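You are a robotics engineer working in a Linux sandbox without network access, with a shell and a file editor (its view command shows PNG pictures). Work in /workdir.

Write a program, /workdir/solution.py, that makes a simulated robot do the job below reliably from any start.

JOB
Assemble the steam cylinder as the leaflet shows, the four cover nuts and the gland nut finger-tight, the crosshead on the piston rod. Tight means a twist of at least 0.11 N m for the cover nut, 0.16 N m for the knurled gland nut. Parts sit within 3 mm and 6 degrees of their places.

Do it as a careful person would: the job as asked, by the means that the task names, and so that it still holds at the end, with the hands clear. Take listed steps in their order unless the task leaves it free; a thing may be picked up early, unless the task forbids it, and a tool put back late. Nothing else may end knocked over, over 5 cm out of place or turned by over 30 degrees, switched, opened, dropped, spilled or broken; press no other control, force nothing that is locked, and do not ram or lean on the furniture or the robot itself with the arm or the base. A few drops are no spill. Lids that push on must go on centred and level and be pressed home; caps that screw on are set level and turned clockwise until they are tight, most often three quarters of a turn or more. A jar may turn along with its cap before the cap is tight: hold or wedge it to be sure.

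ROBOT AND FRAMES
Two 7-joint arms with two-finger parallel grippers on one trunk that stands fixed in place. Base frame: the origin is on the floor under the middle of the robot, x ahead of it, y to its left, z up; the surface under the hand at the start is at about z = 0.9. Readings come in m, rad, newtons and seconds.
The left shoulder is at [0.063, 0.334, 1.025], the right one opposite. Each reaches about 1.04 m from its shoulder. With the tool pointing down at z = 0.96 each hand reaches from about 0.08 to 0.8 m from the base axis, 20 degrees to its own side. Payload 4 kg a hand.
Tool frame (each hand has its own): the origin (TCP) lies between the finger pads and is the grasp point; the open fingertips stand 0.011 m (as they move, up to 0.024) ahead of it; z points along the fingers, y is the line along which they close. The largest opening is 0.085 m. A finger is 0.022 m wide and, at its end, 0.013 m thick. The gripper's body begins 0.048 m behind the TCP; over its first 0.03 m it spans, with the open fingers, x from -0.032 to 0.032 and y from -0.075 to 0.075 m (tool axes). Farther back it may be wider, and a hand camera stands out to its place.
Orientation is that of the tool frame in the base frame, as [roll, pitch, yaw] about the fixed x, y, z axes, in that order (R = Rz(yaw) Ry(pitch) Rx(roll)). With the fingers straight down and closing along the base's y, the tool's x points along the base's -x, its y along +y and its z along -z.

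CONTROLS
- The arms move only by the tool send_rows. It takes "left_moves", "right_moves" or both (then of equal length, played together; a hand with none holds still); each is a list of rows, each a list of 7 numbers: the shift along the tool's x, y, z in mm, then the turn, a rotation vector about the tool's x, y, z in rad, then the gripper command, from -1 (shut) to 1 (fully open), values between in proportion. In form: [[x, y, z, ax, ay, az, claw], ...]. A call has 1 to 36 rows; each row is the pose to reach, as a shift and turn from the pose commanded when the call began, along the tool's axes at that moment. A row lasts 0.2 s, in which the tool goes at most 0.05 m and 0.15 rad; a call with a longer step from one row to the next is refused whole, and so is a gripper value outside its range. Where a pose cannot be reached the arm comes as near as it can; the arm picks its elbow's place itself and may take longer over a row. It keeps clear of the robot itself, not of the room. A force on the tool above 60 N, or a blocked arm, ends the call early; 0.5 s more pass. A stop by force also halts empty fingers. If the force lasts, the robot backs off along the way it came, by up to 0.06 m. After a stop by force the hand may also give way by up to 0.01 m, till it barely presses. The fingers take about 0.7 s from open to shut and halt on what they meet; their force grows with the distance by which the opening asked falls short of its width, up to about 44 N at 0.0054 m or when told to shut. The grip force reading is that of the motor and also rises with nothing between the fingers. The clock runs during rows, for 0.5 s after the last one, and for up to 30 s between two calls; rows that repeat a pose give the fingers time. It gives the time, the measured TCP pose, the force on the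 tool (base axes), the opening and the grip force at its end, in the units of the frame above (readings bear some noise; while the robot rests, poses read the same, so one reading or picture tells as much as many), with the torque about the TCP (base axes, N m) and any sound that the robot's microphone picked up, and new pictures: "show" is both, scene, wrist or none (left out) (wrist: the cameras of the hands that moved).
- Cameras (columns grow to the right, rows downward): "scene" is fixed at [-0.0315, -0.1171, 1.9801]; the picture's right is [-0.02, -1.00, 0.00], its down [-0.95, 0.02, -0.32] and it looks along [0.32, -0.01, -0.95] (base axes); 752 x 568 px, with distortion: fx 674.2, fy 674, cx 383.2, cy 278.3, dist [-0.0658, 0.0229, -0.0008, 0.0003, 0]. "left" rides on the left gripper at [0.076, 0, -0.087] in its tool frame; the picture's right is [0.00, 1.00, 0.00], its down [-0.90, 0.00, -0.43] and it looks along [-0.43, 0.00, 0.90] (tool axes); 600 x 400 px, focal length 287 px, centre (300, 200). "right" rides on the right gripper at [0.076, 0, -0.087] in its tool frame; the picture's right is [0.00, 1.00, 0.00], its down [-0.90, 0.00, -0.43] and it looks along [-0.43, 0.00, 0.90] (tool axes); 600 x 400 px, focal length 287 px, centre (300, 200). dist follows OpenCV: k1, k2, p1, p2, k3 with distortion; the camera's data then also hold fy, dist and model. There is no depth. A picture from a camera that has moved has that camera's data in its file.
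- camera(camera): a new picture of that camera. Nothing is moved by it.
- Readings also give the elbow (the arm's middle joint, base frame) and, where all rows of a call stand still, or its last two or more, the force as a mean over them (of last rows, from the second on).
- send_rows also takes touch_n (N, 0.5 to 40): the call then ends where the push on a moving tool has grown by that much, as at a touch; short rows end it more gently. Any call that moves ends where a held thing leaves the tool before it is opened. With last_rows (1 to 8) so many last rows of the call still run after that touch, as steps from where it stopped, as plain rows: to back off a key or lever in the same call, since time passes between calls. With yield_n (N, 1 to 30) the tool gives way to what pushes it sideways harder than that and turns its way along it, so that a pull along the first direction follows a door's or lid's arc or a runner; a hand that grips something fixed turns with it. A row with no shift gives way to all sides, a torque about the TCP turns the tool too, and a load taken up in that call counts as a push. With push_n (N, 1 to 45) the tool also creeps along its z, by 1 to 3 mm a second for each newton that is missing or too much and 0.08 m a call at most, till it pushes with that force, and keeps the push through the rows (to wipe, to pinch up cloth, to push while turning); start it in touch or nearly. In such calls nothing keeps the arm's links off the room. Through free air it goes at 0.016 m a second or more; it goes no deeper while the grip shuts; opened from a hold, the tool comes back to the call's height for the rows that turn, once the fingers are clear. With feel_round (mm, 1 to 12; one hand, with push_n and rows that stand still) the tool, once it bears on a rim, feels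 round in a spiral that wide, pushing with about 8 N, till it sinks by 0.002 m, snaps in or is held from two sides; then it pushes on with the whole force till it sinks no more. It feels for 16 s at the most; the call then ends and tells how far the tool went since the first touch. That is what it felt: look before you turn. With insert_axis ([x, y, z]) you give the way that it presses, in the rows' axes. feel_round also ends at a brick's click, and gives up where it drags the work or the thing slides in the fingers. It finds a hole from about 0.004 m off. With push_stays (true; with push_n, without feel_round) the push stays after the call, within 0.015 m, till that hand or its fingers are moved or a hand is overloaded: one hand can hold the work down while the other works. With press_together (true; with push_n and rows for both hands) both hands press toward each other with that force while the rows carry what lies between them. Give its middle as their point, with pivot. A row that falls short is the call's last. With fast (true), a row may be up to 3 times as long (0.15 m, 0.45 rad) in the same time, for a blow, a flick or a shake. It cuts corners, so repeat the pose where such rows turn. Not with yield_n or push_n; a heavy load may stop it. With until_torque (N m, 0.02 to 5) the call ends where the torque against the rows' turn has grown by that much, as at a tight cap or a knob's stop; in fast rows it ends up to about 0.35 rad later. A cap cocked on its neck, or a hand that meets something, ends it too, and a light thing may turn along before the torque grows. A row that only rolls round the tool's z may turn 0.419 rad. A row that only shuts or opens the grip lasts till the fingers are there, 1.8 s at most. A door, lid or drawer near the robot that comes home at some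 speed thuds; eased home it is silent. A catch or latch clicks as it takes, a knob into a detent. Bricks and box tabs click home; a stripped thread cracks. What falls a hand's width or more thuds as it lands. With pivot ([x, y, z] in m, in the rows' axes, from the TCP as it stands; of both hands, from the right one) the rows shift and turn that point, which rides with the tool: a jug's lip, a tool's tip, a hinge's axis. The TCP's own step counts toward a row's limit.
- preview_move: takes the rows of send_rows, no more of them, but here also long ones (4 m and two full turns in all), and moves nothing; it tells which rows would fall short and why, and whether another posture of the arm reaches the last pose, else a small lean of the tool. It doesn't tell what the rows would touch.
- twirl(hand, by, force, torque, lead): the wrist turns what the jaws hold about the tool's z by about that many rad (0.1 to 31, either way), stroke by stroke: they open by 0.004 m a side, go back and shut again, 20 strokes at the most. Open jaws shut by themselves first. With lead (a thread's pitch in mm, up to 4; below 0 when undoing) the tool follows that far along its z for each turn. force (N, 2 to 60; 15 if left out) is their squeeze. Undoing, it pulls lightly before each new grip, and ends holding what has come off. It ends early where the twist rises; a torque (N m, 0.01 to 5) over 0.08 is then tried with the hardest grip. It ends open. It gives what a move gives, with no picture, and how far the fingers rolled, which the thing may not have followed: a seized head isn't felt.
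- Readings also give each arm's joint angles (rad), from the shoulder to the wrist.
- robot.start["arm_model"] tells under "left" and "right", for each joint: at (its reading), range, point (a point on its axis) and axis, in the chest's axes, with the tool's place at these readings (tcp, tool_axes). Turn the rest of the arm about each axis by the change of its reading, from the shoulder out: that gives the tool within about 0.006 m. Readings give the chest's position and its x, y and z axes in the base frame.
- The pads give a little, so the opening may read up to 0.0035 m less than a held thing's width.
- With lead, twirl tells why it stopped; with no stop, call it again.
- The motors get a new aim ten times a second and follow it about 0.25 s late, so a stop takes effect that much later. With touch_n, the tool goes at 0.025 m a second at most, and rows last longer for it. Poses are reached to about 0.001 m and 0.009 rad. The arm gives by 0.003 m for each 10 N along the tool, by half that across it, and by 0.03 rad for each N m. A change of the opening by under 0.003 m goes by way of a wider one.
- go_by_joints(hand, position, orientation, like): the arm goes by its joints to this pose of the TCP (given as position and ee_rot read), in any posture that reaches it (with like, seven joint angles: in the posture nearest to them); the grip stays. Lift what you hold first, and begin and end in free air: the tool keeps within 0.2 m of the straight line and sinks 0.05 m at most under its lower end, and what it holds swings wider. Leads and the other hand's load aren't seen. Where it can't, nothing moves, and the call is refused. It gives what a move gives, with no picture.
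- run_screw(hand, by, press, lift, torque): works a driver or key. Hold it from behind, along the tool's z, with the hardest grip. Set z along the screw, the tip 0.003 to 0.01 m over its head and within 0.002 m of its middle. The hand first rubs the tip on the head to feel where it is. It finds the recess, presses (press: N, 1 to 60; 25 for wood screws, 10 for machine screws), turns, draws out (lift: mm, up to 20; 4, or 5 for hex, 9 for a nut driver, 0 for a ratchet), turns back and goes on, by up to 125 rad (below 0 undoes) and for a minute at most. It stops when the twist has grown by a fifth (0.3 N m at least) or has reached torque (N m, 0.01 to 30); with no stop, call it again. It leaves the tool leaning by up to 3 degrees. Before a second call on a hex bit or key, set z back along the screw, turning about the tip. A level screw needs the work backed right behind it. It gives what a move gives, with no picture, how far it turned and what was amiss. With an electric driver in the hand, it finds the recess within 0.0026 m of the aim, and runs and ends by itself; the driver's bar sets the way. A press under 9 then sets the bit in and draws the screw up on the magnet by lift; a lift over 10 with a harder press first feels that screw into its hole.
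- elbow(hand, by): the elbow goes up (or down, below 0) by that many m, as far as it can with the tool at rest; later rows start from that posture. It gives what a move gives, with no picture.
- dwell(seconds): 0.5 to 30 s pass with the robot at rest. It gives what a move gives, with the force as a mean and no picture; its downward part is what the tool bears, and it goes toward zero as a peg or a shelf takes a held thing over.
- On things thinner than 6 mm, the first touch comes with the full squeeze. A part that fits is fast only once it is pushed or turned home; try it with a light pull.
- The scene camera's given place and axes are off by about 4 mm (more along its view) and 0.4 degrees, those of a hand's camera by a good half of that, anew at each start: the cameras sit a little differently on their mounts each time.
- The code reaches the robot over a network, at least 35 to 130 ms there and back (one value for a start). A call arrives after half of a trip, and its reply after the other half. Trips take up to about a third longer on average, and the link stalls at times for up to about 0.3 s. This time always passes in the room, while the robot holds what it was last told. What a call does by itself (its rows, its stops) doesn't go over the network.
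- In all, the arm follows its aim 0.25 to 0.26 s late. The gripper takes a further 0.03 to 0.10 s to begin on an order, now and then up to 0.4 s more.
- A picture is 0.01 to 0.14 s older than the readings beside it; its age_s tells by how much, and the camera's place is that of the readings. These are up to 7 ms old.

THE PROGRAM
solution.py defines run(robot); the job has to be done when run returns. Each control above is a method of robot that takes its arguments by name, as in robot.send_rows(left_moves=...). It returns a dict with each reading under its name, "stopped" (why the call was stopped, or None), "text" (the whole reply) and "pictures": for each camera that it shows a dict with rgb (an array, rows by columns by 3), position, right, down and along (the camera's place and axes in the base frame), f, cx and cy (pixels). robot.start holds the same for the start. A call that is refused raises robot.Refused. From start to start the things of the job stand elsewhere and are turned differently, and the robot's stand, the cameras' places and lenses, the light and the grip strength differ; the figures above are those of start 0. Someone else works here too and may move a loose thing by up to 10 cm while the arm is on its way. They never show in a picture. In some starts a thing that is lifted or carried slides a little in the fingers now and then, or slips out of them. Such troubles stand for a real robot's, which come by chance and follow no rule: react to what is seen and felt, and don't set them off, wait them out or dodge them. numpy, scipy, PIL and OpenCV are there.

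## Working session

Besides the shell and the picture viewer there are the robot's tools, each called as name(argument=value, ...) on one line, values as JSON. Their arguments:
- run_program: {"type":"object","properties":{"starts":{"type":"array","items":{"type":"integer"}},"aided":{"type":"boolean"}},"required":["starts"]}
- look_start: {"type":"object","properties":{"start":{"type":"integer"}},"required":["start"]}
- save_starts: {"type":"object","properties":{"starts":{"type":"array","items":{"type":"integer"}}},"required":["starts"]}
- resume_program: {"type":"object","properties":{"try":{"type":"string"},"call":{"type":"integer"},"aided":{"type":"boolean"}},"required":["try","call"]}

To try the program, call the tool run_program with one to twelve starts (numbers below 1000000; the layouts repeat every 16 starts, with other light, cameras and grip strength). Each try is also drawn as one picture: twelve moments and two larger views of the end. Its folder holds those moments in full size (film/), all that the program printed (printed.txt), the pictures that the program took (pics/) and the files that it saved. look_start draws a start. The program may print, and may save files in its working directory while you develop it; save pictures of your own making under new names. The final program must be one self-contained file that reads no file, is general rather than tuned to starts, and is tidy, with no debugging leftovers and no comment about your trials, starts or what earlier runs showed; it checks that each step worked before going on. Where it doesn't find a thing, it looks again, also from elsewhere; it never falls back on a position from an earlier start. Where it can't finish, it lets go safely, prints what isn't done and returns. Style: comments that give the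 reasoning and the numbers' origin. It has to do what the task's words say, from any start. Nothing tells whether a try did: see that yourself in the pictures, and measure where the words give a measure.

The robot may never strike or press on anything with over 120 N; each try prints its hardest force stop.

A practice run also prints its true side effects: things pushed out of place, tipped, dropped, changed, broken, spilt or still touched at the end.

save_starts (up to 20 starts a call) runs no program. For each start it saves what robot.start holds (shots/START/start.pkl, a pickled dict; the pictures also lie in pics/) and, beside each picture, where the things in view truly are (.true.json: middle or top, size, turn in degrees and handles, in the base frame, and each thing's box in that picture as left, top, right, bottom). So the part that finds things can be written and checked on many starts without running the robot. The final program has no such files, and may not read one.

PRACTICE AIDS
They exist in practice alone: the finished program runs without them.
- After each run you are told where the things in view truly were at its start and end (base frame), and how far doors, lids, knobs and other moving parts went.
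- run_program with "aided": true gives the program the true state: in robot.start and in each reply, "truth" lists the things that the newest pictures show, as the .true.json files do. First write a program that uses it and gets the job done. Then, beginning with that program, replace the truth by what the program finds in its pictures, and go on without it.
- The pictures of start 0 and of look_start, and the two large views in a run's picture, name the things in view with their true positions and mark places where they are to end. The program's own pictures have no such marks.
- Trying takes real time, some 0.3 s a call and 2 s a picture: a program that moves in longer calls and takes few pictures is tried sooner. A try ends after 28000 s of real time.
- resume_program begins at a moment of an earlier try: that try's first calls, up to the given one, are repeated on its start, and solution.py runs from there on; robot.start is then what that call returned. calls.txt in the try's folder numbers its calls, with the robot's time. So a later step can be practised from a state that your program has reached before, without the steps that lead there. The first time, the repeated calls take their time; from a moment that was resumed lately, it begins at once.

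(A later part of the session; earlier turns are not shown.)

```bash
cd /workdir; cat src/f_station.py
```

```text
# ------------------------------------------------------------- finding and moving loose parts

# Large parts come first: once they are known, their holes cannot be taken for rings.
PARTS = {GASKET: 1, COVER: 1, PISTON: 1, GLAND: 1, CROSSHEAD: 1, RING: 2, BUSH: 1, NUT: 4}
# Between them these views show all sides of the cylinder and the bench to both sides of it.
# Each is aimed at x, y from the cylinder, facing an azimuth, at a slant (degrees), from a distance.
TOURS = {"left": [(-0.08, -0.08, 0, 25, 0.32), (-0.05, 0.22, 45, 25, 0.32), (0.12, 0.25, 90, 5, 0.3),
                  (0, 0, 90, 25, 0.32), (0.03, 0, 180, 25, 0.32), (0.14, -0.02, 250, 15, 0.32),
                  (0, 0, 270, 35, 0.33), (-0.1, -0.15, 290, 25, 0.3)],
         "right": [(-0.1, -0.25, 0, 25, 0.3), (-0.1, -0.48, -45, 25, 0.3), (-0.1, -0.42, -90, 5, 0.3),
                   (-0.1, -0.4, 180, 15, 0.3), (-0.1, -0.3, 90, 35, 0.32)]}
WORK_AREA = np.array([0.03, -0.07, 0]), (0.23, 0.55)    # its middle, from the cylinder, and half its size
# Leeways, as for refine. One view hardly tells height, so that stays with what the part rests on.
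PROPPED = np.array([5 * MM, 5 * MM, 0.2 * MM, 0.05, 0.05, 0.2])
# In the tool's axes. The pads fix a held part's turn about x. As it is gripped, its depth between
# the fingers is known from what it rests on; what slides later on goes along the fingers.
GRIPPED = np.array([2 * MM, 1 * MM, 0.2 * MM, 0.005, 0.01, 0.05])
HELD = np.array([0.3 * MM, 1 * MM, 3 * MM, 0.005, 0.03, 0.05])


class Station:
    """What is known of the bench, and the means to take parts from it and to set them down."""

    def __init__(self, robot):
        self.bench = Bench()
        self.left, self.right = self.arms = [Arm(robot, side, self.bench) for side in ("left", "right")]
        self.cylinder = None
        self.fitted = []            # the parts that are on the cylinder

    def loose(self, shape=None):
        return [thing for thing in self.bench.things
                if thing.shape in PARTS and thing not in self.fitted and shape in (None, thing.shape)]

    def missing(self, shape):
        return PARTS[shape] - sum(thing.shape is shape for thing in self.bench.things)

    def use(self, arm):
        """Only one arm is over the bench at a time."""
        (self.right if arm is self.left else self.left).park()
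        return arm

    def go(self, arm, goal):
        if not arm.travel(goal):
            raise Trouble(f"there is no clear way for the {arm.side} arm")

    # ---- looking

    def survey(self):
        """Find the fixtures, calibrate both cameras and find the parts."""
        self.find_fixtures()
        views = []
        for arm in self.arms:
            own = self.tour(arm)
            if not calibrate(own, self.bench):
                own += self.tour(arm, shift=0.04)
                if not calibrate(own, self.bench):
                    raise Trouble(f"the {arm.side} camera's views of the bench do not agree")
            # The hand that does the fitting is the one to measure the cylinder.
            if arm is self.left and not self.measure(self.cylinder, own):
                raise Trouble("the cylinder does not look as it should")
            views += own
        self.measure(self.leaflet, views)       # if that fails, the first look is good to 3 mm
        # The board is of the same wood as the bench, so that only some of its edges show.
        find(BOARD, 1, self.place(-0.1, -0.24), (0.1, 0.1), views, self.bench, least=0.3)
        self.take_stock(views, self.place(*WORK_AREA[0]), WORK_AREA[1])

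    def place(self, x, y, z=0.0):
        return carried(self.cylinder.frame, np.array([x, y, z]))

    def measure(self, fixture, views):
        """Take a fixture's pose anew, now that the cameras are calibrated; False if it hardly shows."""
        self.bench.things.remove(fixture)
        seen = fit_near(fixture.shape, self.bench.ground(fixture.middle[None])[0], 0.012, views, self.bench)
        self.bench.things.append(fixture)
        self.note("measure", seen, fixture)
        if seen.score > FAINT:
            fixture.frame = seen.frame
        return seen.score > FAINT

    def find_fixtures(self):
        """Look from high up, where nothing can be hit, till cylinder and leaflet are seen.
        The cameras are not yet calibrated, which lowers the scores."""
        for arm in self.arms[::-1]:
            arm.unfold()
        views = []
        for x, y, yaw, least in ((0.27, 0.25, 0.15, 0.44), (0.3, 0.2, 0.7, 0.41),
                                 (0.36, 0.3, 0.3, 0.38), (0.27, 0.3, 1.2, 0.34)):
            for arm in self.arms:
                arm.travel(pose((x, arm.sign * y, HIGH), turn(arm.sign * yaw * Z) @ FINGERS_DOWN))
                views.append(arm.look())
            self.bench.things = []
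            cylinder = find(CYLINDER, 1, np.array([0.45, 0.1, 0]), (0.2, 0.3), views, self.bench, least)
            if cylinder:            # the leaflet stands to its right, the vice to its left
                self.cylinder = cylinder[0]
                leaflet = find(LEAFLET, 1, self.place(0.1, -0.36), (0.12, 0.12), views, self.bench, least)
                if leaflet:
                    self.leaflet = leaflet[0]
                    self.bench.things.append(Thing(VICE, self.cylinder.frame))
                    return
            self.bench.things = []
        raise Trouble("the cylinder and its leaflet are not to be seen")

    def tour(self, arm, shift=0.0):
        """Pictures of this arm's side of the bench; a `shift` gives other viewpoints."""
        self.use(arm)
        views = [arm.look_at(self.place(x + shift, y + shift), azimuth * DEG + 10 * shift, distance, slant * DEG)
                 for x, y, azimuth, slant, distance in TOURS[arm.side]]
        return [view for view in views if view]

    def take_stock(self, views, middle, half):
        """Forget the loose parts within `half` (x, y) of a place, and look there for all that are missing."""
        for part in self.loose():
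            if (np.abs(part.middle - middle)[:2] < half).all():
                self.bench.things.remove(part)
        for shape in PARTS:
            count = self.missing(shape) + (self.missing(BUSH) if shape is RING else 0)
            if count > 0 and shape is not BUSH:
                for part in find(shape, count, middle, half, views, self.bench):
                    under = shifted(pose(part.frame[:3, 3]), -STAND.height * Z)
                    if (shape is GASKET and abs(under[2, 3] - self.bench.height) < 2 * MM
                            and all(thing.shape is not STAND for thing in self.bench.things)):
                        self.bench.things.append(Thing(STAND, under))

    def look_round(self, place):
        """Find anew what lies near a place: a part may be moved by 0.1 m, or roll as far."""
        arm = self.use(self.left if place[1] > -0.1 else self.right)
        place = place * (1, 1, 0) + self.bench.height * Z
        views = [arm.look_at(place, azimuth, 0.33, 20 * DEG) for azimuth in np.arange(4) * np.pi / 2]
        self.take_stock([view for view in views if view], place, (0.14, 0.14))

    def locate(self, shape):
        """The loose part of this kind that lies nearest to the cylinder."""
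        for shift in (0.0, 0.04, -0.04):
            if not self.loose(shape):
                print(f"looking over the whole bench for a {shape.name}")
                views = self.tour(self.left, shift) + self.tour(self.right, shift)
                self.take_stock(views, self.place(*WORK_AREA[0]), np.add(WORK_AREA[1], abs(shift)))
        if not self.loose(shape):
            raise Hopeless(f"no {shape.name} is to be seen")
        return min(self.loose(shape), key=lambda part: length(part.middle - self.cylinder.middle))

    def sight(self, arm, part):
        """Look at a part that the hand is over and note where it is. Gives how far it has moved."""
        views, before = [arm.look()], Thing(part.shape, part.frame)
        if self.bench.hides(carried(part.frame, part.shape.skin[::5]), views[0].eye, [part]).mean() > 0.4:
            return 0.0              # the flange may come between camera and fingertips
        seen = refine(part, views, self.bench, RESTING if is_upright(part) else PROPPED)
        if seen.score < CERTAIN and is_upright(part):
            self.bench.things.remove(part)
            places = part.frame[:3, 3] + lattice(spread(0.015, 1.5 * MM), spread(0.015, 1.5 * MM), 0)
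            other = fit(part.shape, upright(part.shape, min(10 * DEG, 6 * MM / part.shape.reach)),
                        places, views, self.bench, RESTING)
            self.bench.things.append(part)
            seen = other if other.score > seen.score + 0.05 else seen
        if seen.score < (FAINT if length(seen.middle - part.middle) < 2 * MM else LIKELY):
            raise Trouble(f"the {part.shape.name} is not where it was", part.middle)
        part.frame, part.score = seen.frame, seen.score
        if not part.shape.period:   # a round part has no turn of its own
            part.frame = pointed(pose(seen.frame[:3, 3], before.frame[:3, :3]), seen.frame[:3, 2])
        return length(carried(part.frame, part.shape.skin) - carried(before.frame, part.shape.skin)).max()

    def sight_held(self, arm, leeway):
        """See how the part sits in the hand that is to fit it. False if it does not show, or is tipped."""
        view, shape, options = arm.look(), arm.held.shape, []
        for shift in np.array([0, 3, -3, 6, -6])[:, None] * MM * np.eye(3)[leeway[:3].argmax()]:
            options.append(refine(Thing(shape, view.tool @ shifted(arm.held.frame, shift)), [view],
                                  self.bench, leeway, axes=view.tool[:3, :3]))
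        seen = max(options, key=lambda seen: seen.score)
        self.note("grip", seen, view)
        held = np.linalg.inv(view.tool) @ seen.frame
        if seen.score < FAINT or np.pi - lean_of(held) > 7 * DEG:
            return False
        # The turn of a small part is known better from the pads on its faces than from a picture.
        turned = held if shape in (GASKET, COVER) else arm.held.frame
        arm.held = Thing(shape, pointed(pose(held[:3, 3], turned[:3, :3]), -Z))
        return True

    def note(self, *what):
        pass

    # ---- handling

    def take(self, part, grasp):
        """Take the part and lift it. False if it turns out to lie so differently that the grasp
        has to be planned anew."""
        arm, pinch = self.use(grasp.arm), grasp.pinch
        grip = np.linalg.inv(part.frame) @ grasp.tool       # the grasp follows the part as it is seen
        arm.opening = pinch.opening
        self.go(arm, backed(grasp.tool, HOVER))
        if self.sight(arm, part) > 4 * MM:
            return False
        try:
            if not arm.line(backed(part.frame @ grip, 0.014), step=5 * MM, touch_n=6):
                raise Trouble(f"the hand met something on its way to the {part.shape.name}", part.middle)
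            if self.sight(arm, part) > 4 * MM:
                return False
            tool = part.frame @ grip
            arm.line(backed(tool, 0.012))
            # Heights read up to 1.5 mm wrong, so go 2 mm deeper unless the fingertips touch.
            if arm.touch(tool[:3, 2] * 0.014, 4):
                if within(tool, arm.tool[:3, 3])[2] < -3 * MM:
                    raise Trouble(f"the fingers could not get round the {part.shape.name}", part.middle)
                arm.line(backed(arm.aim, 1.2 * MM))
            arm.grip(0.0)
            # The pads give by up to 3.5 mm; a nut may be held across its flats or its corners.
            if not -3.5 * MM < arm.width - pinch.width < (2 * MM if grasp.square else 5 * MM):
                width = arm.width
                arm.grip(pinch.opening)
                raise Trouble(f"the fingers shut to {width / MM:.0f} mm on the {part.shape.name}", part.middle)
            # Closing has centred the part between the pads; along them it stays where it was.
            off = within(arm.tool, carried(tool, 0.02 * Z)) - 0.02 * Z
            arm.held = Thing(part.shape, shifted(np.linalg.inv(grip), off * (1, 0, 1)))
            arm.pinch, arm.held_width, arm.source = pinch, arm.width, part
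            self.bench.things.remove(part)
            if grasp.square:
                self.sight_held(arm, GRIPPED)
        finally:
            arm.withdraw(HOVER - max(0, -within(part.frame @ grip, arm.aim[:3, 3])[2]))
        arm.check_hold()
        return True

    def spots(self, arm):
        """Clear, level places for the held part in front of the cylinder and the leaflet, the best first."""
        shape = arm.held.shape
        if shape.reach > 0.05 and is_upright(arm.source):
            yield arm.source.frame[:3, 3]       # a large part is best put back where it was
        # The bench ends 188 mm before the cylinder: keep far enough in for a dropped part to stay on it.
        places = self.bench.ground(self.place(-0.115, -0.1) + lattice(spread(0.025, 0.01), spread(0.45, 0.01), 0))
        rim = heading(np.arange(24) * 15 * DEG)
        room = np.zeros(len(places))
        for radius in np.arange(0.005, shape.half[0] + 0.04, 0.005):
            rims = places[:, None] + radius * rim
            clear = (self.bench.distance(rims + 2.5 * MM * Z) > 2 * MM).all(1)
            level = np.abs(self.bench.ground(rims.reshape(-1, 3)).reshape(rims.shape) - rims)[..., 2].max(1) < MM
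            room[clear & (level | (radius > shape.half[0] + 0.01)) & (room > radius - 0.006)] = radius
        fine = (room > shape.half[0] + 0.005) & (length((places - self.cylinder.middle)[:, :2]) > 0.135)
        worth = np.where(fine, room - 0.05 * np.abs(places[:, 1] - 0.03) + 0.1 * places[:, 0], -1)
        while worth.max() > -1:
            place = places[worth.argmax()]
            worth[length(places - place) < 0.025] = -1
            yield place

    def set_down(self, arm):
        """Stand the held part where the left hand can take it squarely; as near upright as the hand can turn it."""
        held, opening = arm.held, arm.pinch.opening
        cloud = hand_points(opening, arm.held_width)
        for place in self.spots(arm):
            tools = [pose(place) @ spun(yaw) @ np.linalg.inv(held.frame) for yaw in np.arange(24) * 15 * DEG]
            for tool in sorted(tools, key=lambda tool: abs(arm.roll_of(tool) - arm.roll_of(arm.aim))):
                lean = np.pi - lean_of(tool)
                if lean > STEEPEST - DEG:
                    tool = pointed(tool, unit(tool[:3, 2] * (1, 1, 0)) * np.sin(STEEPEST - DEG)
                                   - Z * np.cos(STEEPEST - DEG))
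                lowest = carried(tool, np.vstack([cloud[:, :3], carried(held.frame, held.shape.skin)]))[:, 2].min()
                tool = shifted(tool, (place - carried(tool, held.middle)) * (1, 1, 0) + (place[2] - lowest) * Z)
                part = landed(Thing(held.shape, tool @ held.frame), place[2])
                raised = shifted(tool, 0.025 * Z)
                if not (workable(arm, [tool, raised]).all()
                        and side_room(shifted(tool, 2 * MM * Z), cloud, self.bench, []) > MM):
                    continue
                regrasp = best_grasp([self.left], part, self.bench, only_square=True)
                if (regrasp and regrasp.cost < 3 or not is_upright(part)) and arm.travel(raised):
                    arm.check_hold()
                    arm.touch(-0.028 * Z, 4 + 60 * held.shape.reach)
                    arm.release()
                    self.bench.things.append(part)
                    arm.withdraw(HOVER)
                    return part
        raise Hopeless(f"there is no free place to set the {held.shape.name} down")

    def drag(self, part):
        """Press lightly on a part that lies too close to something, and draw it into the open."""
        plan = best_drag(self.arms, part, self.bench)
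        if plan is None:
            raise Trouble(f"the {part.shape.name} lies where the fingers cannot get at it", part.middle)
        arm, tool, way = plan
        before = part.middle
        self.use(arm).opening = 0.0
        self.go(arm, backed(tool, HOVER))
        if arm.line(backed(tool, 0.008), step=5 * MM, touch_n=6) and arm.touch(tool[:3, 2] * 0.014, 3):
            arm.rub(way, 5)
        arm.withdraw(HOVER)
        self.look_round(before)

    def shift_out(self, part, clumsy=False):
        """Bring a part that cannot be taken squarely to a better place, or at least nearer to that.
        After `clumsy` tries a hemmed-in part is dragged, even if there seems to be a grasp."""
        grasp = best_grasp(self.arms, part, self.bench)
        if grasp is None or (grasp.cost > 16 - 5 * clumsy and part.shape.height < 0.02):
            self.drag(part)
        elif self.take(part, grasp):
            self.set_down(grasp.arm)

    def fetch(self, shape, clumsy=False):
        """End with a part of this kind held squarely in the left hand."""
        for _ in range(8):
            part = self.locate(shape)
            grasp = best_grasp([self.left], part, self.bench, only_square=True)
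            if grasp is None or grasp.cost > 7.5:
                self.shift_out(part, clumsy)
            elif self.take(part, grasp):
                return
        raise Trouble(f"the {shape.name} would not come to lie where it can be taken", part.middle)

    def recover(self, trouble):
        """After a step has failed: empty the hands, and look again where things may have changed."""
        place = trouble.place
        for arm in self.arms:
            if arm.held and arm.holds():
                self.set_down(arm)
            elif arm.held:
                arm.release()
                place = arm.tool[:3, 3]
        if place is not None:
            self.look_round(place)
```

```bash
cd /workdir; cat src/a_head.py src/d_arm.py dev/dbg.py
```

```text
"""Assemble the steam cylinder in the order of its leaflet.

Gasket, piston, back cover, four cover nuts, neck bush, two packing rings, gland nut, crosshead.

Everything is found with the hand cameras, by fitting the edges of a model of each thing to the
pictures. The left hand does the fitting; the right hand passes it what lies beyond its reach.
Units are m, rad, N and N m, save in the models, which are written in mm. A pose is a 4 x 4 matrix.
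"""
import functools
import itertools

import cv2
import numpy as np
from scipy.optimize import least_squares
from scipy.spatial.transform import Rotation

MM = 0.001
DEG = np.pi / 180
X, Y, Z = np.eye(3)
FINGERS_DOWN = np.diag([-1.0, 1.0, -1.0])
BENCH_HEIGHT = 0.9      # from the brief; the cameras are calibrated against it


class Trouble(Exception):
    """A step did not work out; the message says what was seen or felt. `place` is where
    things may no longer lie as believed."""

    def __init__(self, message, place=None):
        super().__init__(message)
        self.place = place


class Hopeless(Exception):
    """Trying again would not help."""


# ---------------------------------------------------------------------------------- geometry

def turn(vector):
    return cv2.Rodrigues(np.asarray(vector, float))[0]


def turn_between(before, after):
    """The rotation vector, in the axes of `before`, that takes one pose to the other."""
    return Rotation.from_matrix(before[:3, :3].T @ after[:3, :3]).as_rotvec()


def pose(position=(0, 0, 0), rotation=np.eye(3)):
    matrix = np.eye(4)
    matrix[:3, :3], matrix[:3, 3] = rotation, position
    return matrix


def spun(angle):
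    return pose(rotation=turn(angle * Z))


def shifted(frame, shift):
    return pose(frame[:3, 3] + shift, frame[:3, :3])


def backed(frame, distance):
    """The tool's pose, drawn back along its fingers."""
    return frame @ pose(-distance * Z)


def carried(frame, points):
    return points @ frame[:3, :3].T + frame[:3, 3]


def within(frame, points):
    return (points - frame[:3, 3]) @ frame[:3, :3]


def length(vectors):
    return np.sqrt(np.einsum("...i,...i", vectors, vectors))


def unit(vectors):
    return vectors / np.maximum(length(vectors), 1e-12)[..., None]


def heading(angle):
    return np.stack([np.cos(angle), np.sin(angle), np.zeros_like(angle)], -1)


def wrapped(angle, period=2 * np.pi):
    return (angle + period / 2) % period - period / 2


def yaw_of(frame):
    return np.arctan2(frame[1, 0], frame[0, 0])


def lean_of(frame):
    """The angle between a frame's z and straight up."""
    return np.arccos(np.clip(frame[2, 2], -1, 1))


def pointed(frame, direction):
    """The frame, turned by the shortest way until its z lies along `direction`."""
    axis = np.cross(frame[:3, 2], direction)
    angle = np.arctan2(length(axis), frame[:3, 2] @ direction)
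    return pose(frame[:3, 3], turn(unit(axis) * angle) @ frame[:3, :3])


def lattice(xs, ys, zs):
    return np.stack(np.meshgrid(xs, ys, zs, indexing="ij"), -1).reshape(-1, 3)


def spread(half, step):
    """Evenly spaced values from -half to half, at most `step` apart."""
    return np.linspace(-half, half, int(np.ceil(2 * half / step - 1e-6)) + 1)


# --------------------------------------------------------------------------------------- arms

CAMERA_PLACE = np.array([0.076, 0, -0.087])     # in the tool frame, from the brief
CAMERA_SLANT = np.arcsin(0.43)                  # between its view and the fingers
WIDE_OPEN = 0.085
HIGH = BENCH_HEIGHT + 0.32      # fingertips above the tallest thing, the 265 mm leaflet


class Arm:
    """One arm with its gripper and camera. `aim` is the commanded pose, `tool` the measured one."""

    def __init__(self, robot, side, bench):
        self.robot, self.side, self.bench = robot, side, bench
        self.sign = 1 if side == "left" else -1     # the right arm's joints 1, 5, 7 count backwards
        model = robot.start["arm_model"][side]
        chest = np.array(robot.start["chest position"])
        base, shoulder, _, elbow, _, wrist, _ = np.array(model["point"]) + chest
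        self.shoulder = np.r_[base[:2], shoulder[2]]
        self.upper, self.fore = length(elbow - shoulder), length(wrist - elbow)
        self.hand = length(model["tcp"] + chest - wrist)
        self.limits = np.array(model["range"])[:, 1]
        self.held = None                            # the part in the fingers, placed in the tool frame
        self.pinch = self.held_width = self.source = None       # how it was taken, and from where
        self._read(robot.start)
        self.aim, self.opening = self.tool, WIDE_OPEN
        self.lens = Lens(robot.start["pictures"][side], self.tool)

    def _read(self, reply):
        def own(name):
            return np.array(reply[f"{self.side}_{name}"])
        self.tool = pose(own("position"), Rotation.from_euler("xyz", own("ee_rot")).as_matrix())
        self.force, self.torque = own("force"), own("torque")
        self.width, self.angles, self.elbow = float(own("gripper_width")), own("joint angles"), own("elbow")
        self.stopped = reply["stopped"]

    def joints(self, frames):
        """Joint angles for tool poses with the elbow straight up, and whether each is in reach.
        With the elbow up, no link but the hand comes down among the things on the bench."""
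        frames = np.asarray(frames)
        wrist = frames[..., :3, 3] - self.hand * frames[..., :3, 2] - self.shoulder
        span, bearing = length(wrist), np.arctan2(wrist[..., 1], wrist[..., 0])
        bend = np.arccos(np.clip((span ** 2 - self.upper ** 2 - self.fore ** 2)
                                 / (2 * self.upper * self.fore), -1, 1))
        lift = np.arccos(wrist[..., 2] / span) - np.arctan2(self.fore * np.sin(bend),
                                                            self.upper + self.fore * np.cos(bend))
        forearm = Rotation.from_euler("ZY", np.stack([bearing, lift + bend], -1)).as_matrix()
        rest = np.swapaxes(forearm, -1, -2) @ frames[..., :3, :3]
        twist = np.arctan2(rest[..., 1, 2], rest[..., 0, 2])
        nod = np.arccos(np.clip(rest[..., 2, 2], -1, 1))
        roll = np.arctan2(-rest[..., 2, 1], rest[..., 2, 0])
        # Margins to the joints' stops, to the stretched arm and to the straight wrist: near any
        # of them the arm swings its elbow out to keep up.
        fine = ((bend > 0.4) & (bend < self.limits[3] - 0.08) & (np.abs(twist) < 1.5) & (nod > 0.3)
                & (nod < self.limits[5] - 0.04) & (np.abs(roll) < self.limits[6] - 0.2))
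        return np.stack([-self.sign * bearing, lift, 0 * lift, bend, self.sign * twist, nod,
                         self.sign * roll], -1), fine

    def reaches(self, frames):
        return self.joints(frames)[1]

    def roll_of(self, frames):
        """The last joint's angle, counted about the tool's z."""
        return self.sign * self.joints(frames)[0][..., 6]

    def with_roll(self, frame, roll):
        return frame @ spun(roll - self.roll_of(frame))

    # ---- plain moves

    def _send(self, rows, **options):
        claw = np.clip(2 * self.opening / WIDE_OPEN - 1, -1, 1)
        rows = [[*map(float, row), float(claw)] for row in rows]
        self._read(self.robot.send_rows(**{f"{self.side}_moves": rows}, **options))

    def follow(self, frames, **options):
        """Pass through the poses, one per row. Tells whether the last one was come to."""
        for first in range(0, len(frames), 36):
            part, start = frames[first:first + 36], self.aim
            self._send([np.r_[within(start, frame[:3, 3]) / MM, turn_between(start, frame)]
                        for frame in part], **options)
            self.aim = part[-1]
            if self.stopped:
                self.aim = self.tool
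                if "row's line" in self.stopped:    # after a touch the aim stays on the path
                    way = unit(part[-1][:3, 3] - start[:3, 3])
                    self.aim = shifted(start, way * (way @ (self.tool - start)[:3, 3]))
                return False
        return True

    def line(self, goal, step=0.03, **options):
        """Go straight to a pose, `step` per row."""
        shift, twist = (goal - self.aim)[:3, 3], turn_between(self.aim, goal)
        count = max(1, int(np.ceil(max(length(shift) / step, length(twist) / 0.14))))
        return self.follow([shifted(self.aim, shift * part) @ pose(rotation=turn(twist * part))
                            for part in np.arange(1, count + 1) / count], **options)

    def shift(self, vector, **options):
        return self.line(shifted(self.aim, vector), **options)

    def grip(self, opening):
        self.opening = opening
        self._send([np.zeros(6)])
        if self.stopped:
            self.aim = self.tool

    def settle(self, goal, point=np.zeros(3)):
        """Go to a pose and nudge till a point that rides with the tool is right, seen from above:
        friction in the joints leaves the hand up to 1 mm off."""
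        offset = np.zeros(3)
        for _ in range(5):
            self.line(shifted(goal, offset), step=0.01)
            error = (carried(goal, point) - carried(self.tool, point)) * (1, 1, 0)
            if length(error) < 0.5 * MM:
                break
            offset = 0.5 * offset + 0.8 * error

    def touch(self, way, force):
        """Shift by `way` at 10 mm/s, at most till the push has grown by `force`; True at a touch."""
        return not self.shift(way, step=2 * MM, touch_n=force)

    def feel_round(self, force):
        """Push down and spiral out to 4 mm, till the held part finds its way on."""
        self._send([np.zeros(6)] * 2, push_n=force, feel_round=4)
        self.aim = self.tool

    def rub(self, way, force):
        """Shift by `way` at 10 mm/s while pressing along the fingers."""
        self.shift(way, step=2 * MM, push_n=force)
        self.aim = self.tool

    def withdraw(self, distance):
        if distance > MM:
            self.line(backed(self.aim, distance), step=0.012)

    def holds(self):
        return abs(self.width - self.held_width) < 3.5 * MM

    def check_hold(self):
        if not self.holds():
            raise Trouble(f"the {self.held.shape.name} has slipped out of the fingers")

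    def release(self):
        self.held = None
        self.grip(self.pinch.opening)

    def unwind(self, goal):
        """Roll back to a pose on the same axis; the last joint never goes through its stop."""
        self.roll(self.roll_of(goal) - self.roll_of(self.aim), within(self.aim, goal[:3, 3])[2])
        if length((self.aim - goal)[:3, 3]) > 0.3 * MM or length(turn_between(self.aim, goal)) > 0.004:
            self.line(goal)

    def twist(self, readings):
        """The torque against a clockwise roll, as the mean of readings that scatter by 0.03 N m."""
        torques = [self.torque]
        while len(torques) < readings:
            self._read(self.robot.dwell(seconds=0.5))
            torques.append(self.torque)
        return -np.mean(torques, 0) @ self.tool[:3, 2]

    def roll(self, angle, sink=0.0, **options):
        """Turn about the fingers' axis, sinking along it. A row that hardly shifts may turn 0.419 rad."""
        count = 1 + int(abs(angle) / (0.41 if abs(sink) < 0.3 * MM * abs(angle) else 0.14))
        self._send([np.array([0, 0, sink / MM, 0, 0, angle]) * (row + 1) / count
                    for row in range(count)], **options)
        self.aim = self.tool if self.stopped else self.aim @ pose(sink * Z, turn(angle * Z))
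        return not self.stopped

    def look(self):
        return View(self.robot.camera(camera=self.side)["pictures"][self.side], self.lens, self.width)

    # ---- planned moves

    def cloud(self):
        """Points on the hand and on what it holds, as in hand_points."""
        hand = hand_points(max(self.opening, self.width))
        if self.held is None:
            return hand
        load = carried(self.held.frame, self.held.shape.skin)
        return np.vstack([hand, np.c_[load, np.full(len(load), 2 * MM)]])

    def _leg(self, start, end):
        """Rows along a straight line, with the last joint turning evenly, never through its stop."""
        rolls = self.roll_of([start, end])
        shift = (end - start)[:3, 3]
        swing = length(end[:3, 2] - start[:3, 2]) + abs(rolls[1] - rolls[0])
        count = max(1, int(np.ceil(max(length(shift) / 0.04, swing / 0.13))))
        while True:
            frames = [self.with_roll(pointed(shifted(start, shift * part),
                                             unit(start[:3, 2] + (end - start)[:3, 2] * part)),
                                     rolls[0] + (rolls[1] - rolls[0]) * part)
                      for part in np.arange(1, count) / count] + [end]
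            if max(length(turn_between(a, b)) for a, b in zip([start] + frames, frames)) < 0.147:
                return frames
            count += 1 + count // 8

    def _raised(self, frame, height, inward):
        """A pose with the fingers down above `frame`, drawn in toward the shoulder till in reach."""
        roll = np.clip(self.roll_of(frame), -2.8, 2.8)
        place = frame[:3, 3] - frame[:3, 2] * np.clip(height - frame[2, 3], 0, 0.1)
        place[2] = max(place[2], height)
        towards = unit((self.shoulder - place) * (1, 1, 0))
        options = [self.with_roll(pose(place + towards * pull, FINGERS_DOWN), roll)
                   for pull in inward + np.arange(0, 0.2, 0.02)]
        return options[np.argmax(self.reaches(options))]

    def route(self, goal, but=()):
        """The lowest way to the goal that stays in reach and clear of all things, or None."""
        cloud = self.cloud()
        room = min(0.008, self.bench.clearance([self.aim, goal], cloud, but).min() - MM)
        ways = [[]] if length((goal - self.aim)[:2, 3]) < 0.08 or self._high([self.aim, goal]) else []
        # The tallest loose thing, the piston, is 145 mm high: cross the bench above that.
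        lowest = self.bench.height + 0.16 + cloud[:, 2].max()
        for rise, inward in itertools.product((0, 0.04, 0.08, 0.13), (0, 0.08)):
            ways.append([self._raised(end, lowest + rise, inward) for end in (self.aim, goal)])
        for corners in ways:
            corners = [self.aim] + corners + [goal]
            frames = [frame for a, b in zip(corners, corners[1:]) if not np.allclose(a, b, atol=1e-4)
                      for frame in self._leg(a, b)] or [goal]
            halves = [shifted(b, (a - b)[:3, 3] / 2) for a, b in zip([self.aim] + frames, frames)]
            if (self.reaches(frames[-1:] + frames[1:]).all()
                    and self.bench.clearance(frames + halves, cloud, but).min() >= room):
                return frames
        return None

    def _high(self, frames):
        return all(frame[2, 3] > self.bench.height + 0.155 + self.cloud()[:, 2].max() for frame in frames)

    def travel(self, goal, but=()):
        """Go to the goal by a clear route and come to rest; False if there is no such route."""
        frames = self.route(goal, but)
        if frames is None:
            return False
        if not self.follow(frames + [goal]):
            raise Trouble(f"the {self.side} arm was stopped on its way: {self.stopped}")
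        self.raise_elbow()
        if length((self.tool - goal)[:3, 3]) > 2.5 * MM or length(turn_between(self.tool, goal)) > 0.02:
            self.aim = self.tool                    # the commanded pose was not quite the one believed
            self.line(goal)
        return True

    def raise_elbow(self):
        """The elbow drifts as the arm follows rows; bring it back up when it has gone far."""
        angles = self.joints(self.aim)[0]
        elbow = self.shoulder + self.upper * (np.sin(angles[1]) * heading(-self.sign * angles[0])
                                              + np.cos(angles[1]) * Z)
        drifted = length(self.elbow - elbow) > 0.09 or abs(self.angles[6] - angles[6]) > 0.5
        if drifted and self._high([self.aim]):
            self._read(self.robot.go_by_joints(
                hand=self.side, position=self.aim[:3, 3].tolist(), like=angles.tolist(),
                orientation=Rotation.from_matrix(self.aim[:3, :3]).as_euler("xyz").tolist()))

    def viewpoints(self, target, azimuth, distance, slant=CAMERA_SLANT):
        """Tool poses in reach that show the target, the nearest first to the view asked for:
        from `distance`, facing `azimuth`, at `slant` from straight down."""
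        options = []
        for swing, tip, back in itertools.product(np.arange(-60, 61, 20) * DEG,
                                                  np.array([0, -12, 12]) * DEG, (0, 0.04, -0.04, 0.08)):
            rotation = turn((azimuth + swing) * Z) @ turn((CAMERA_SLANT - slant - tip) * Y) @ FINGERS_DOWN
            # The target is put 6 degrees above the picture's middle, well clear of the fingers.
            sight = turn((6 * DEG - CAMERA_SLANT) * Y) @ Z * (distance + back)
            options.append((abs(swing) + 2 * abs(tip) + 6 * abs(back),
                            pose(target - rotation @ (CAMERA_PLACE + sight), rotation)))
        frames = np.array([frame for _, frame in sorted(options, key=lambda option: option[0])])
        return frames[self.reaches(frames)]

    def look_at(self, target, azimuth, distance, slant):
        """A picture of the target from about the view asked for, or None if there is none to be had."""
        for frame in self.viewpoints(target, azimuth, distance, slant):
            if self._high([frame]) and self.bench.clearance([frame], self.cloud())[0] > 0.012 and self.travel(frame):
                return self.look()
        return None

    def unfold(self):
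        """From wherever the hand starts, with the bench still unknown, to a high pose near the body."""
        inward = unit((self.shoulder - self.aim[:3, 3]) * (1, 1, 0))
        self.shift(0.03 * inward + max(0, HIGH - 0.02 - self.aim[2, 3]) * Z)
        self.line(self.with_roll(pose((0.27, self.sign * 0.25, HIGH), FINGERS_DOWN),
                                 np.clip(self.sign * self.angles[6], -2.5, 2.5)))
        self.raise_elbow()

    def park(self):
        """Go up beside the own shoulder, where the other arm never comes."""
        place = np.r_[self.shoulder[:2] + (0.15, self.sign * 0.22), HIGH]
        if length(self.aim[:3, 3] - place) > 0.01 and not self.travel(
                self.with_roll(pose(place, FINGERS_DOWN), np.clip(self.roll_of(self.aim), -2.5, 2.5))):
            raise Trouble(f"the {self.side} arm has no clear way back")




# ================= development only
import pickle, time, traceback, resource
_print = print
def print(*a):
    _print(f"[{RB.last['time']:.0f}]", *a, flush=True)
np.set_printoptions(precision=1, suppress=True, linewidth=250)
TN = {'piston with rod':PISTON,'copper gasket':GASKET,'back cover':COVER,'neck bush':BUSH,'packing ring':RING,'crosshead':CROSSHEAD,'cover nut':NUT,'knurled gland nut':GLAND}
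LOG = None
def log(*a):
    LOG.write(f"[{RB.last['time']:.0f}] " + ' '.join(f'{x:.2f}' if isinstance(x, float) else str(x) for x in a) + '\n'); LOG.flush()
class Rb:
    def __init__(s, robot):
        s.r, s.start, s.Refused, s.last, s.truth, s.n, s.pic = robot, robot.start, robot.Refused, robot.start, [], 0, 0
    def __getattr__(s, n):
        def f(**k):
            r = getattr(s.r, n)(**k); s.n += 1
            if n == 'camera':
                s.truth = r.get('truth') or []; s.pic += 1
            else:
                s.last = r
                snd = [l for l in r['text'].split('\n') if 'sound' in l.lower() or 'heard' in l.lower()]
                if snd: log('   SOUND', s.n, snd)
                if r['stopped'] or n not in ('send_rows', 'dwell'):
                    h = 'left' if 'left_moves' in k or k.get('hand') == 'left' else 'right'
                    log('   call', s.n, n, h, {a: b for a, b in k.items() if not a.endswith('moves') and n == 'send_rows'}, (r['stopped'] or '').replace('stopped in ', '').replace('(left hand): ', '').split(';')[0][:60], 'F', np.array(r[h + '_force']), 'at', np.array(r[h + '_position']) / MM)
            return r
        return f
def truth_of(thing):
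    T = [t for t in RB.truth if TN.get(t['name']) is thing.shape]
    if not T: return 'truth -'
    t = min(T, key=lambda t: length(thing.middle - t['centre']))
    return f"true-est {(t['centre'] - thing.middle) / MM} tilt {t['tilt']} dyaw {wrapped(t['yaw'] - yaw_of(thing.frame) / DEG, thing.shape.period / DEG) if thing.shape.period else 0:.0f} z {t['foot_top_z'][0]}"
def wrap(cls, name, after=None, before=None):
    old = getattr(cls, name)
    def new(self, *a, **k):
        if before: before(self, *a, **k)
        r = old(self, *a, **k)
        if after: after(self, r, *a, **k)
        return r
    setattr(cls, name, new)
def rel(job, thing): return f"{thing.shape.name.split()[-1]}{((thing.middle - job.cylinder.frame[:3, 3]) / MM).round().astype(int).tolist()}{'T%.0f' % (lean_of(thing.frame) / DEG) if lean_of(thing.frame) > .05 else ''} {thing.score:.2f}"
def note(job, what, *a):
    arm = job.left
    if what == 'grip':
        seen, view = a; h = np.linalg.inv(view.tool) @ seen.frame
        log('grip', seen.shape.name, float(seen.score), 'pic', RB.pic, 'd', (h - arm.held.frame)[:3, 3] / MM, 'turn', turn_between(pose(rotation=arm.held.frame[:3, :3].T), pose(rotation=h[:3, :3].T)) / -DEG, truth_of(seen), 'w', arm.width / MM)
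    elif what == 'seated':
        seen, part = a; log('seated', part.shape.name, float(seen.score), (seen.middle - part.middle) / MM, float(lean_of(seen.frame) / DEG), truth_of(part))
    elif what == 'slide': log('slide gate', a[0] / MM, 'gap', a[1] / MM, 'F', arm.force)
    elif what == 'measure': log('measure', a[0].shape.name, float(a[0].score), (a[0].middle - a[1].middle) / MM)
    elif what == 'proud': log('proud', a[0] / MM)
    else: log(what, *[round(x, 3) if isinstance(x, float) else x for x in a], 'tq', float(arm.torque[2]), 'F', arm.force, 'w', arm.width / MM, 'g', RB.last['left_grip_force'], 'roll', float(arm.roll_of(arm.tool)))
Station.note = note
wrap(Station, 'sight', lambda j, r, arm, p: log('sight', rel(j, p), 'pic', RB.pic, 'moved', r / MM, truth_of(p)))
wrap(Station, 'take_stock', lambda j, r, *a: log('stock', ' '.join(rel(j, p) for p in j.loose()), 'missing', [s.name for s in PARTS if j.missing(s)]))
wrap(Station, 'find_fixtures', lambda j, r: log('fixtures', j.cylinder.score, j.leaflet.score, 'pics', RB.pic))
wrap(Station, 'survey', lambda j, r: log('survey', j.cylinder.frame[:3, 3] / MM, yaw_of(j.cylinder.frame) / DEG, rel(j, j.leaflet), [rel(j, t) for t in j.bench.things if t.shape is BOARD], 'cpu', time.process_time(), 'MB', resource.getrusage(0).ru_maxrss // 1024))
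wrap(Station, 'take', lambda j, r, p, g: log('took', r, g.arm.width / MM), lambda j, p, g: log('take', rel(j, p), g.arm.side, 'cost', float(g.cost), 'lean', float(180 - lean_of(g.tool) / DEG), 'cpu', time.process_time()))
wrap(Station, 'set_down', lambda j, r, arm: log('set down', rel(j, r)))
wrap(Station, 'drag', None, lambda j, p: log('drag', rel(j, p)))
_trouble = Trouble.__init__
def _t(s, m, place=None):
    _trouble(s, m, place); log('TROUBLE', m, 'pic', RB.pic, 'call', RB.n)
Trouble.__init__ = _t
_run = run
def run(robot):
    global RB, LOG
    RB, LOG = Rb(robot), open('log.txt', 'w')
    try:
        _run(RB)
    finally:
        log('end cpu', time.process_time(), 'MB', resource.getrusage(0).ru_maxrss // 1024, 'pics', RB.pic, 'calls', RB.n)
```

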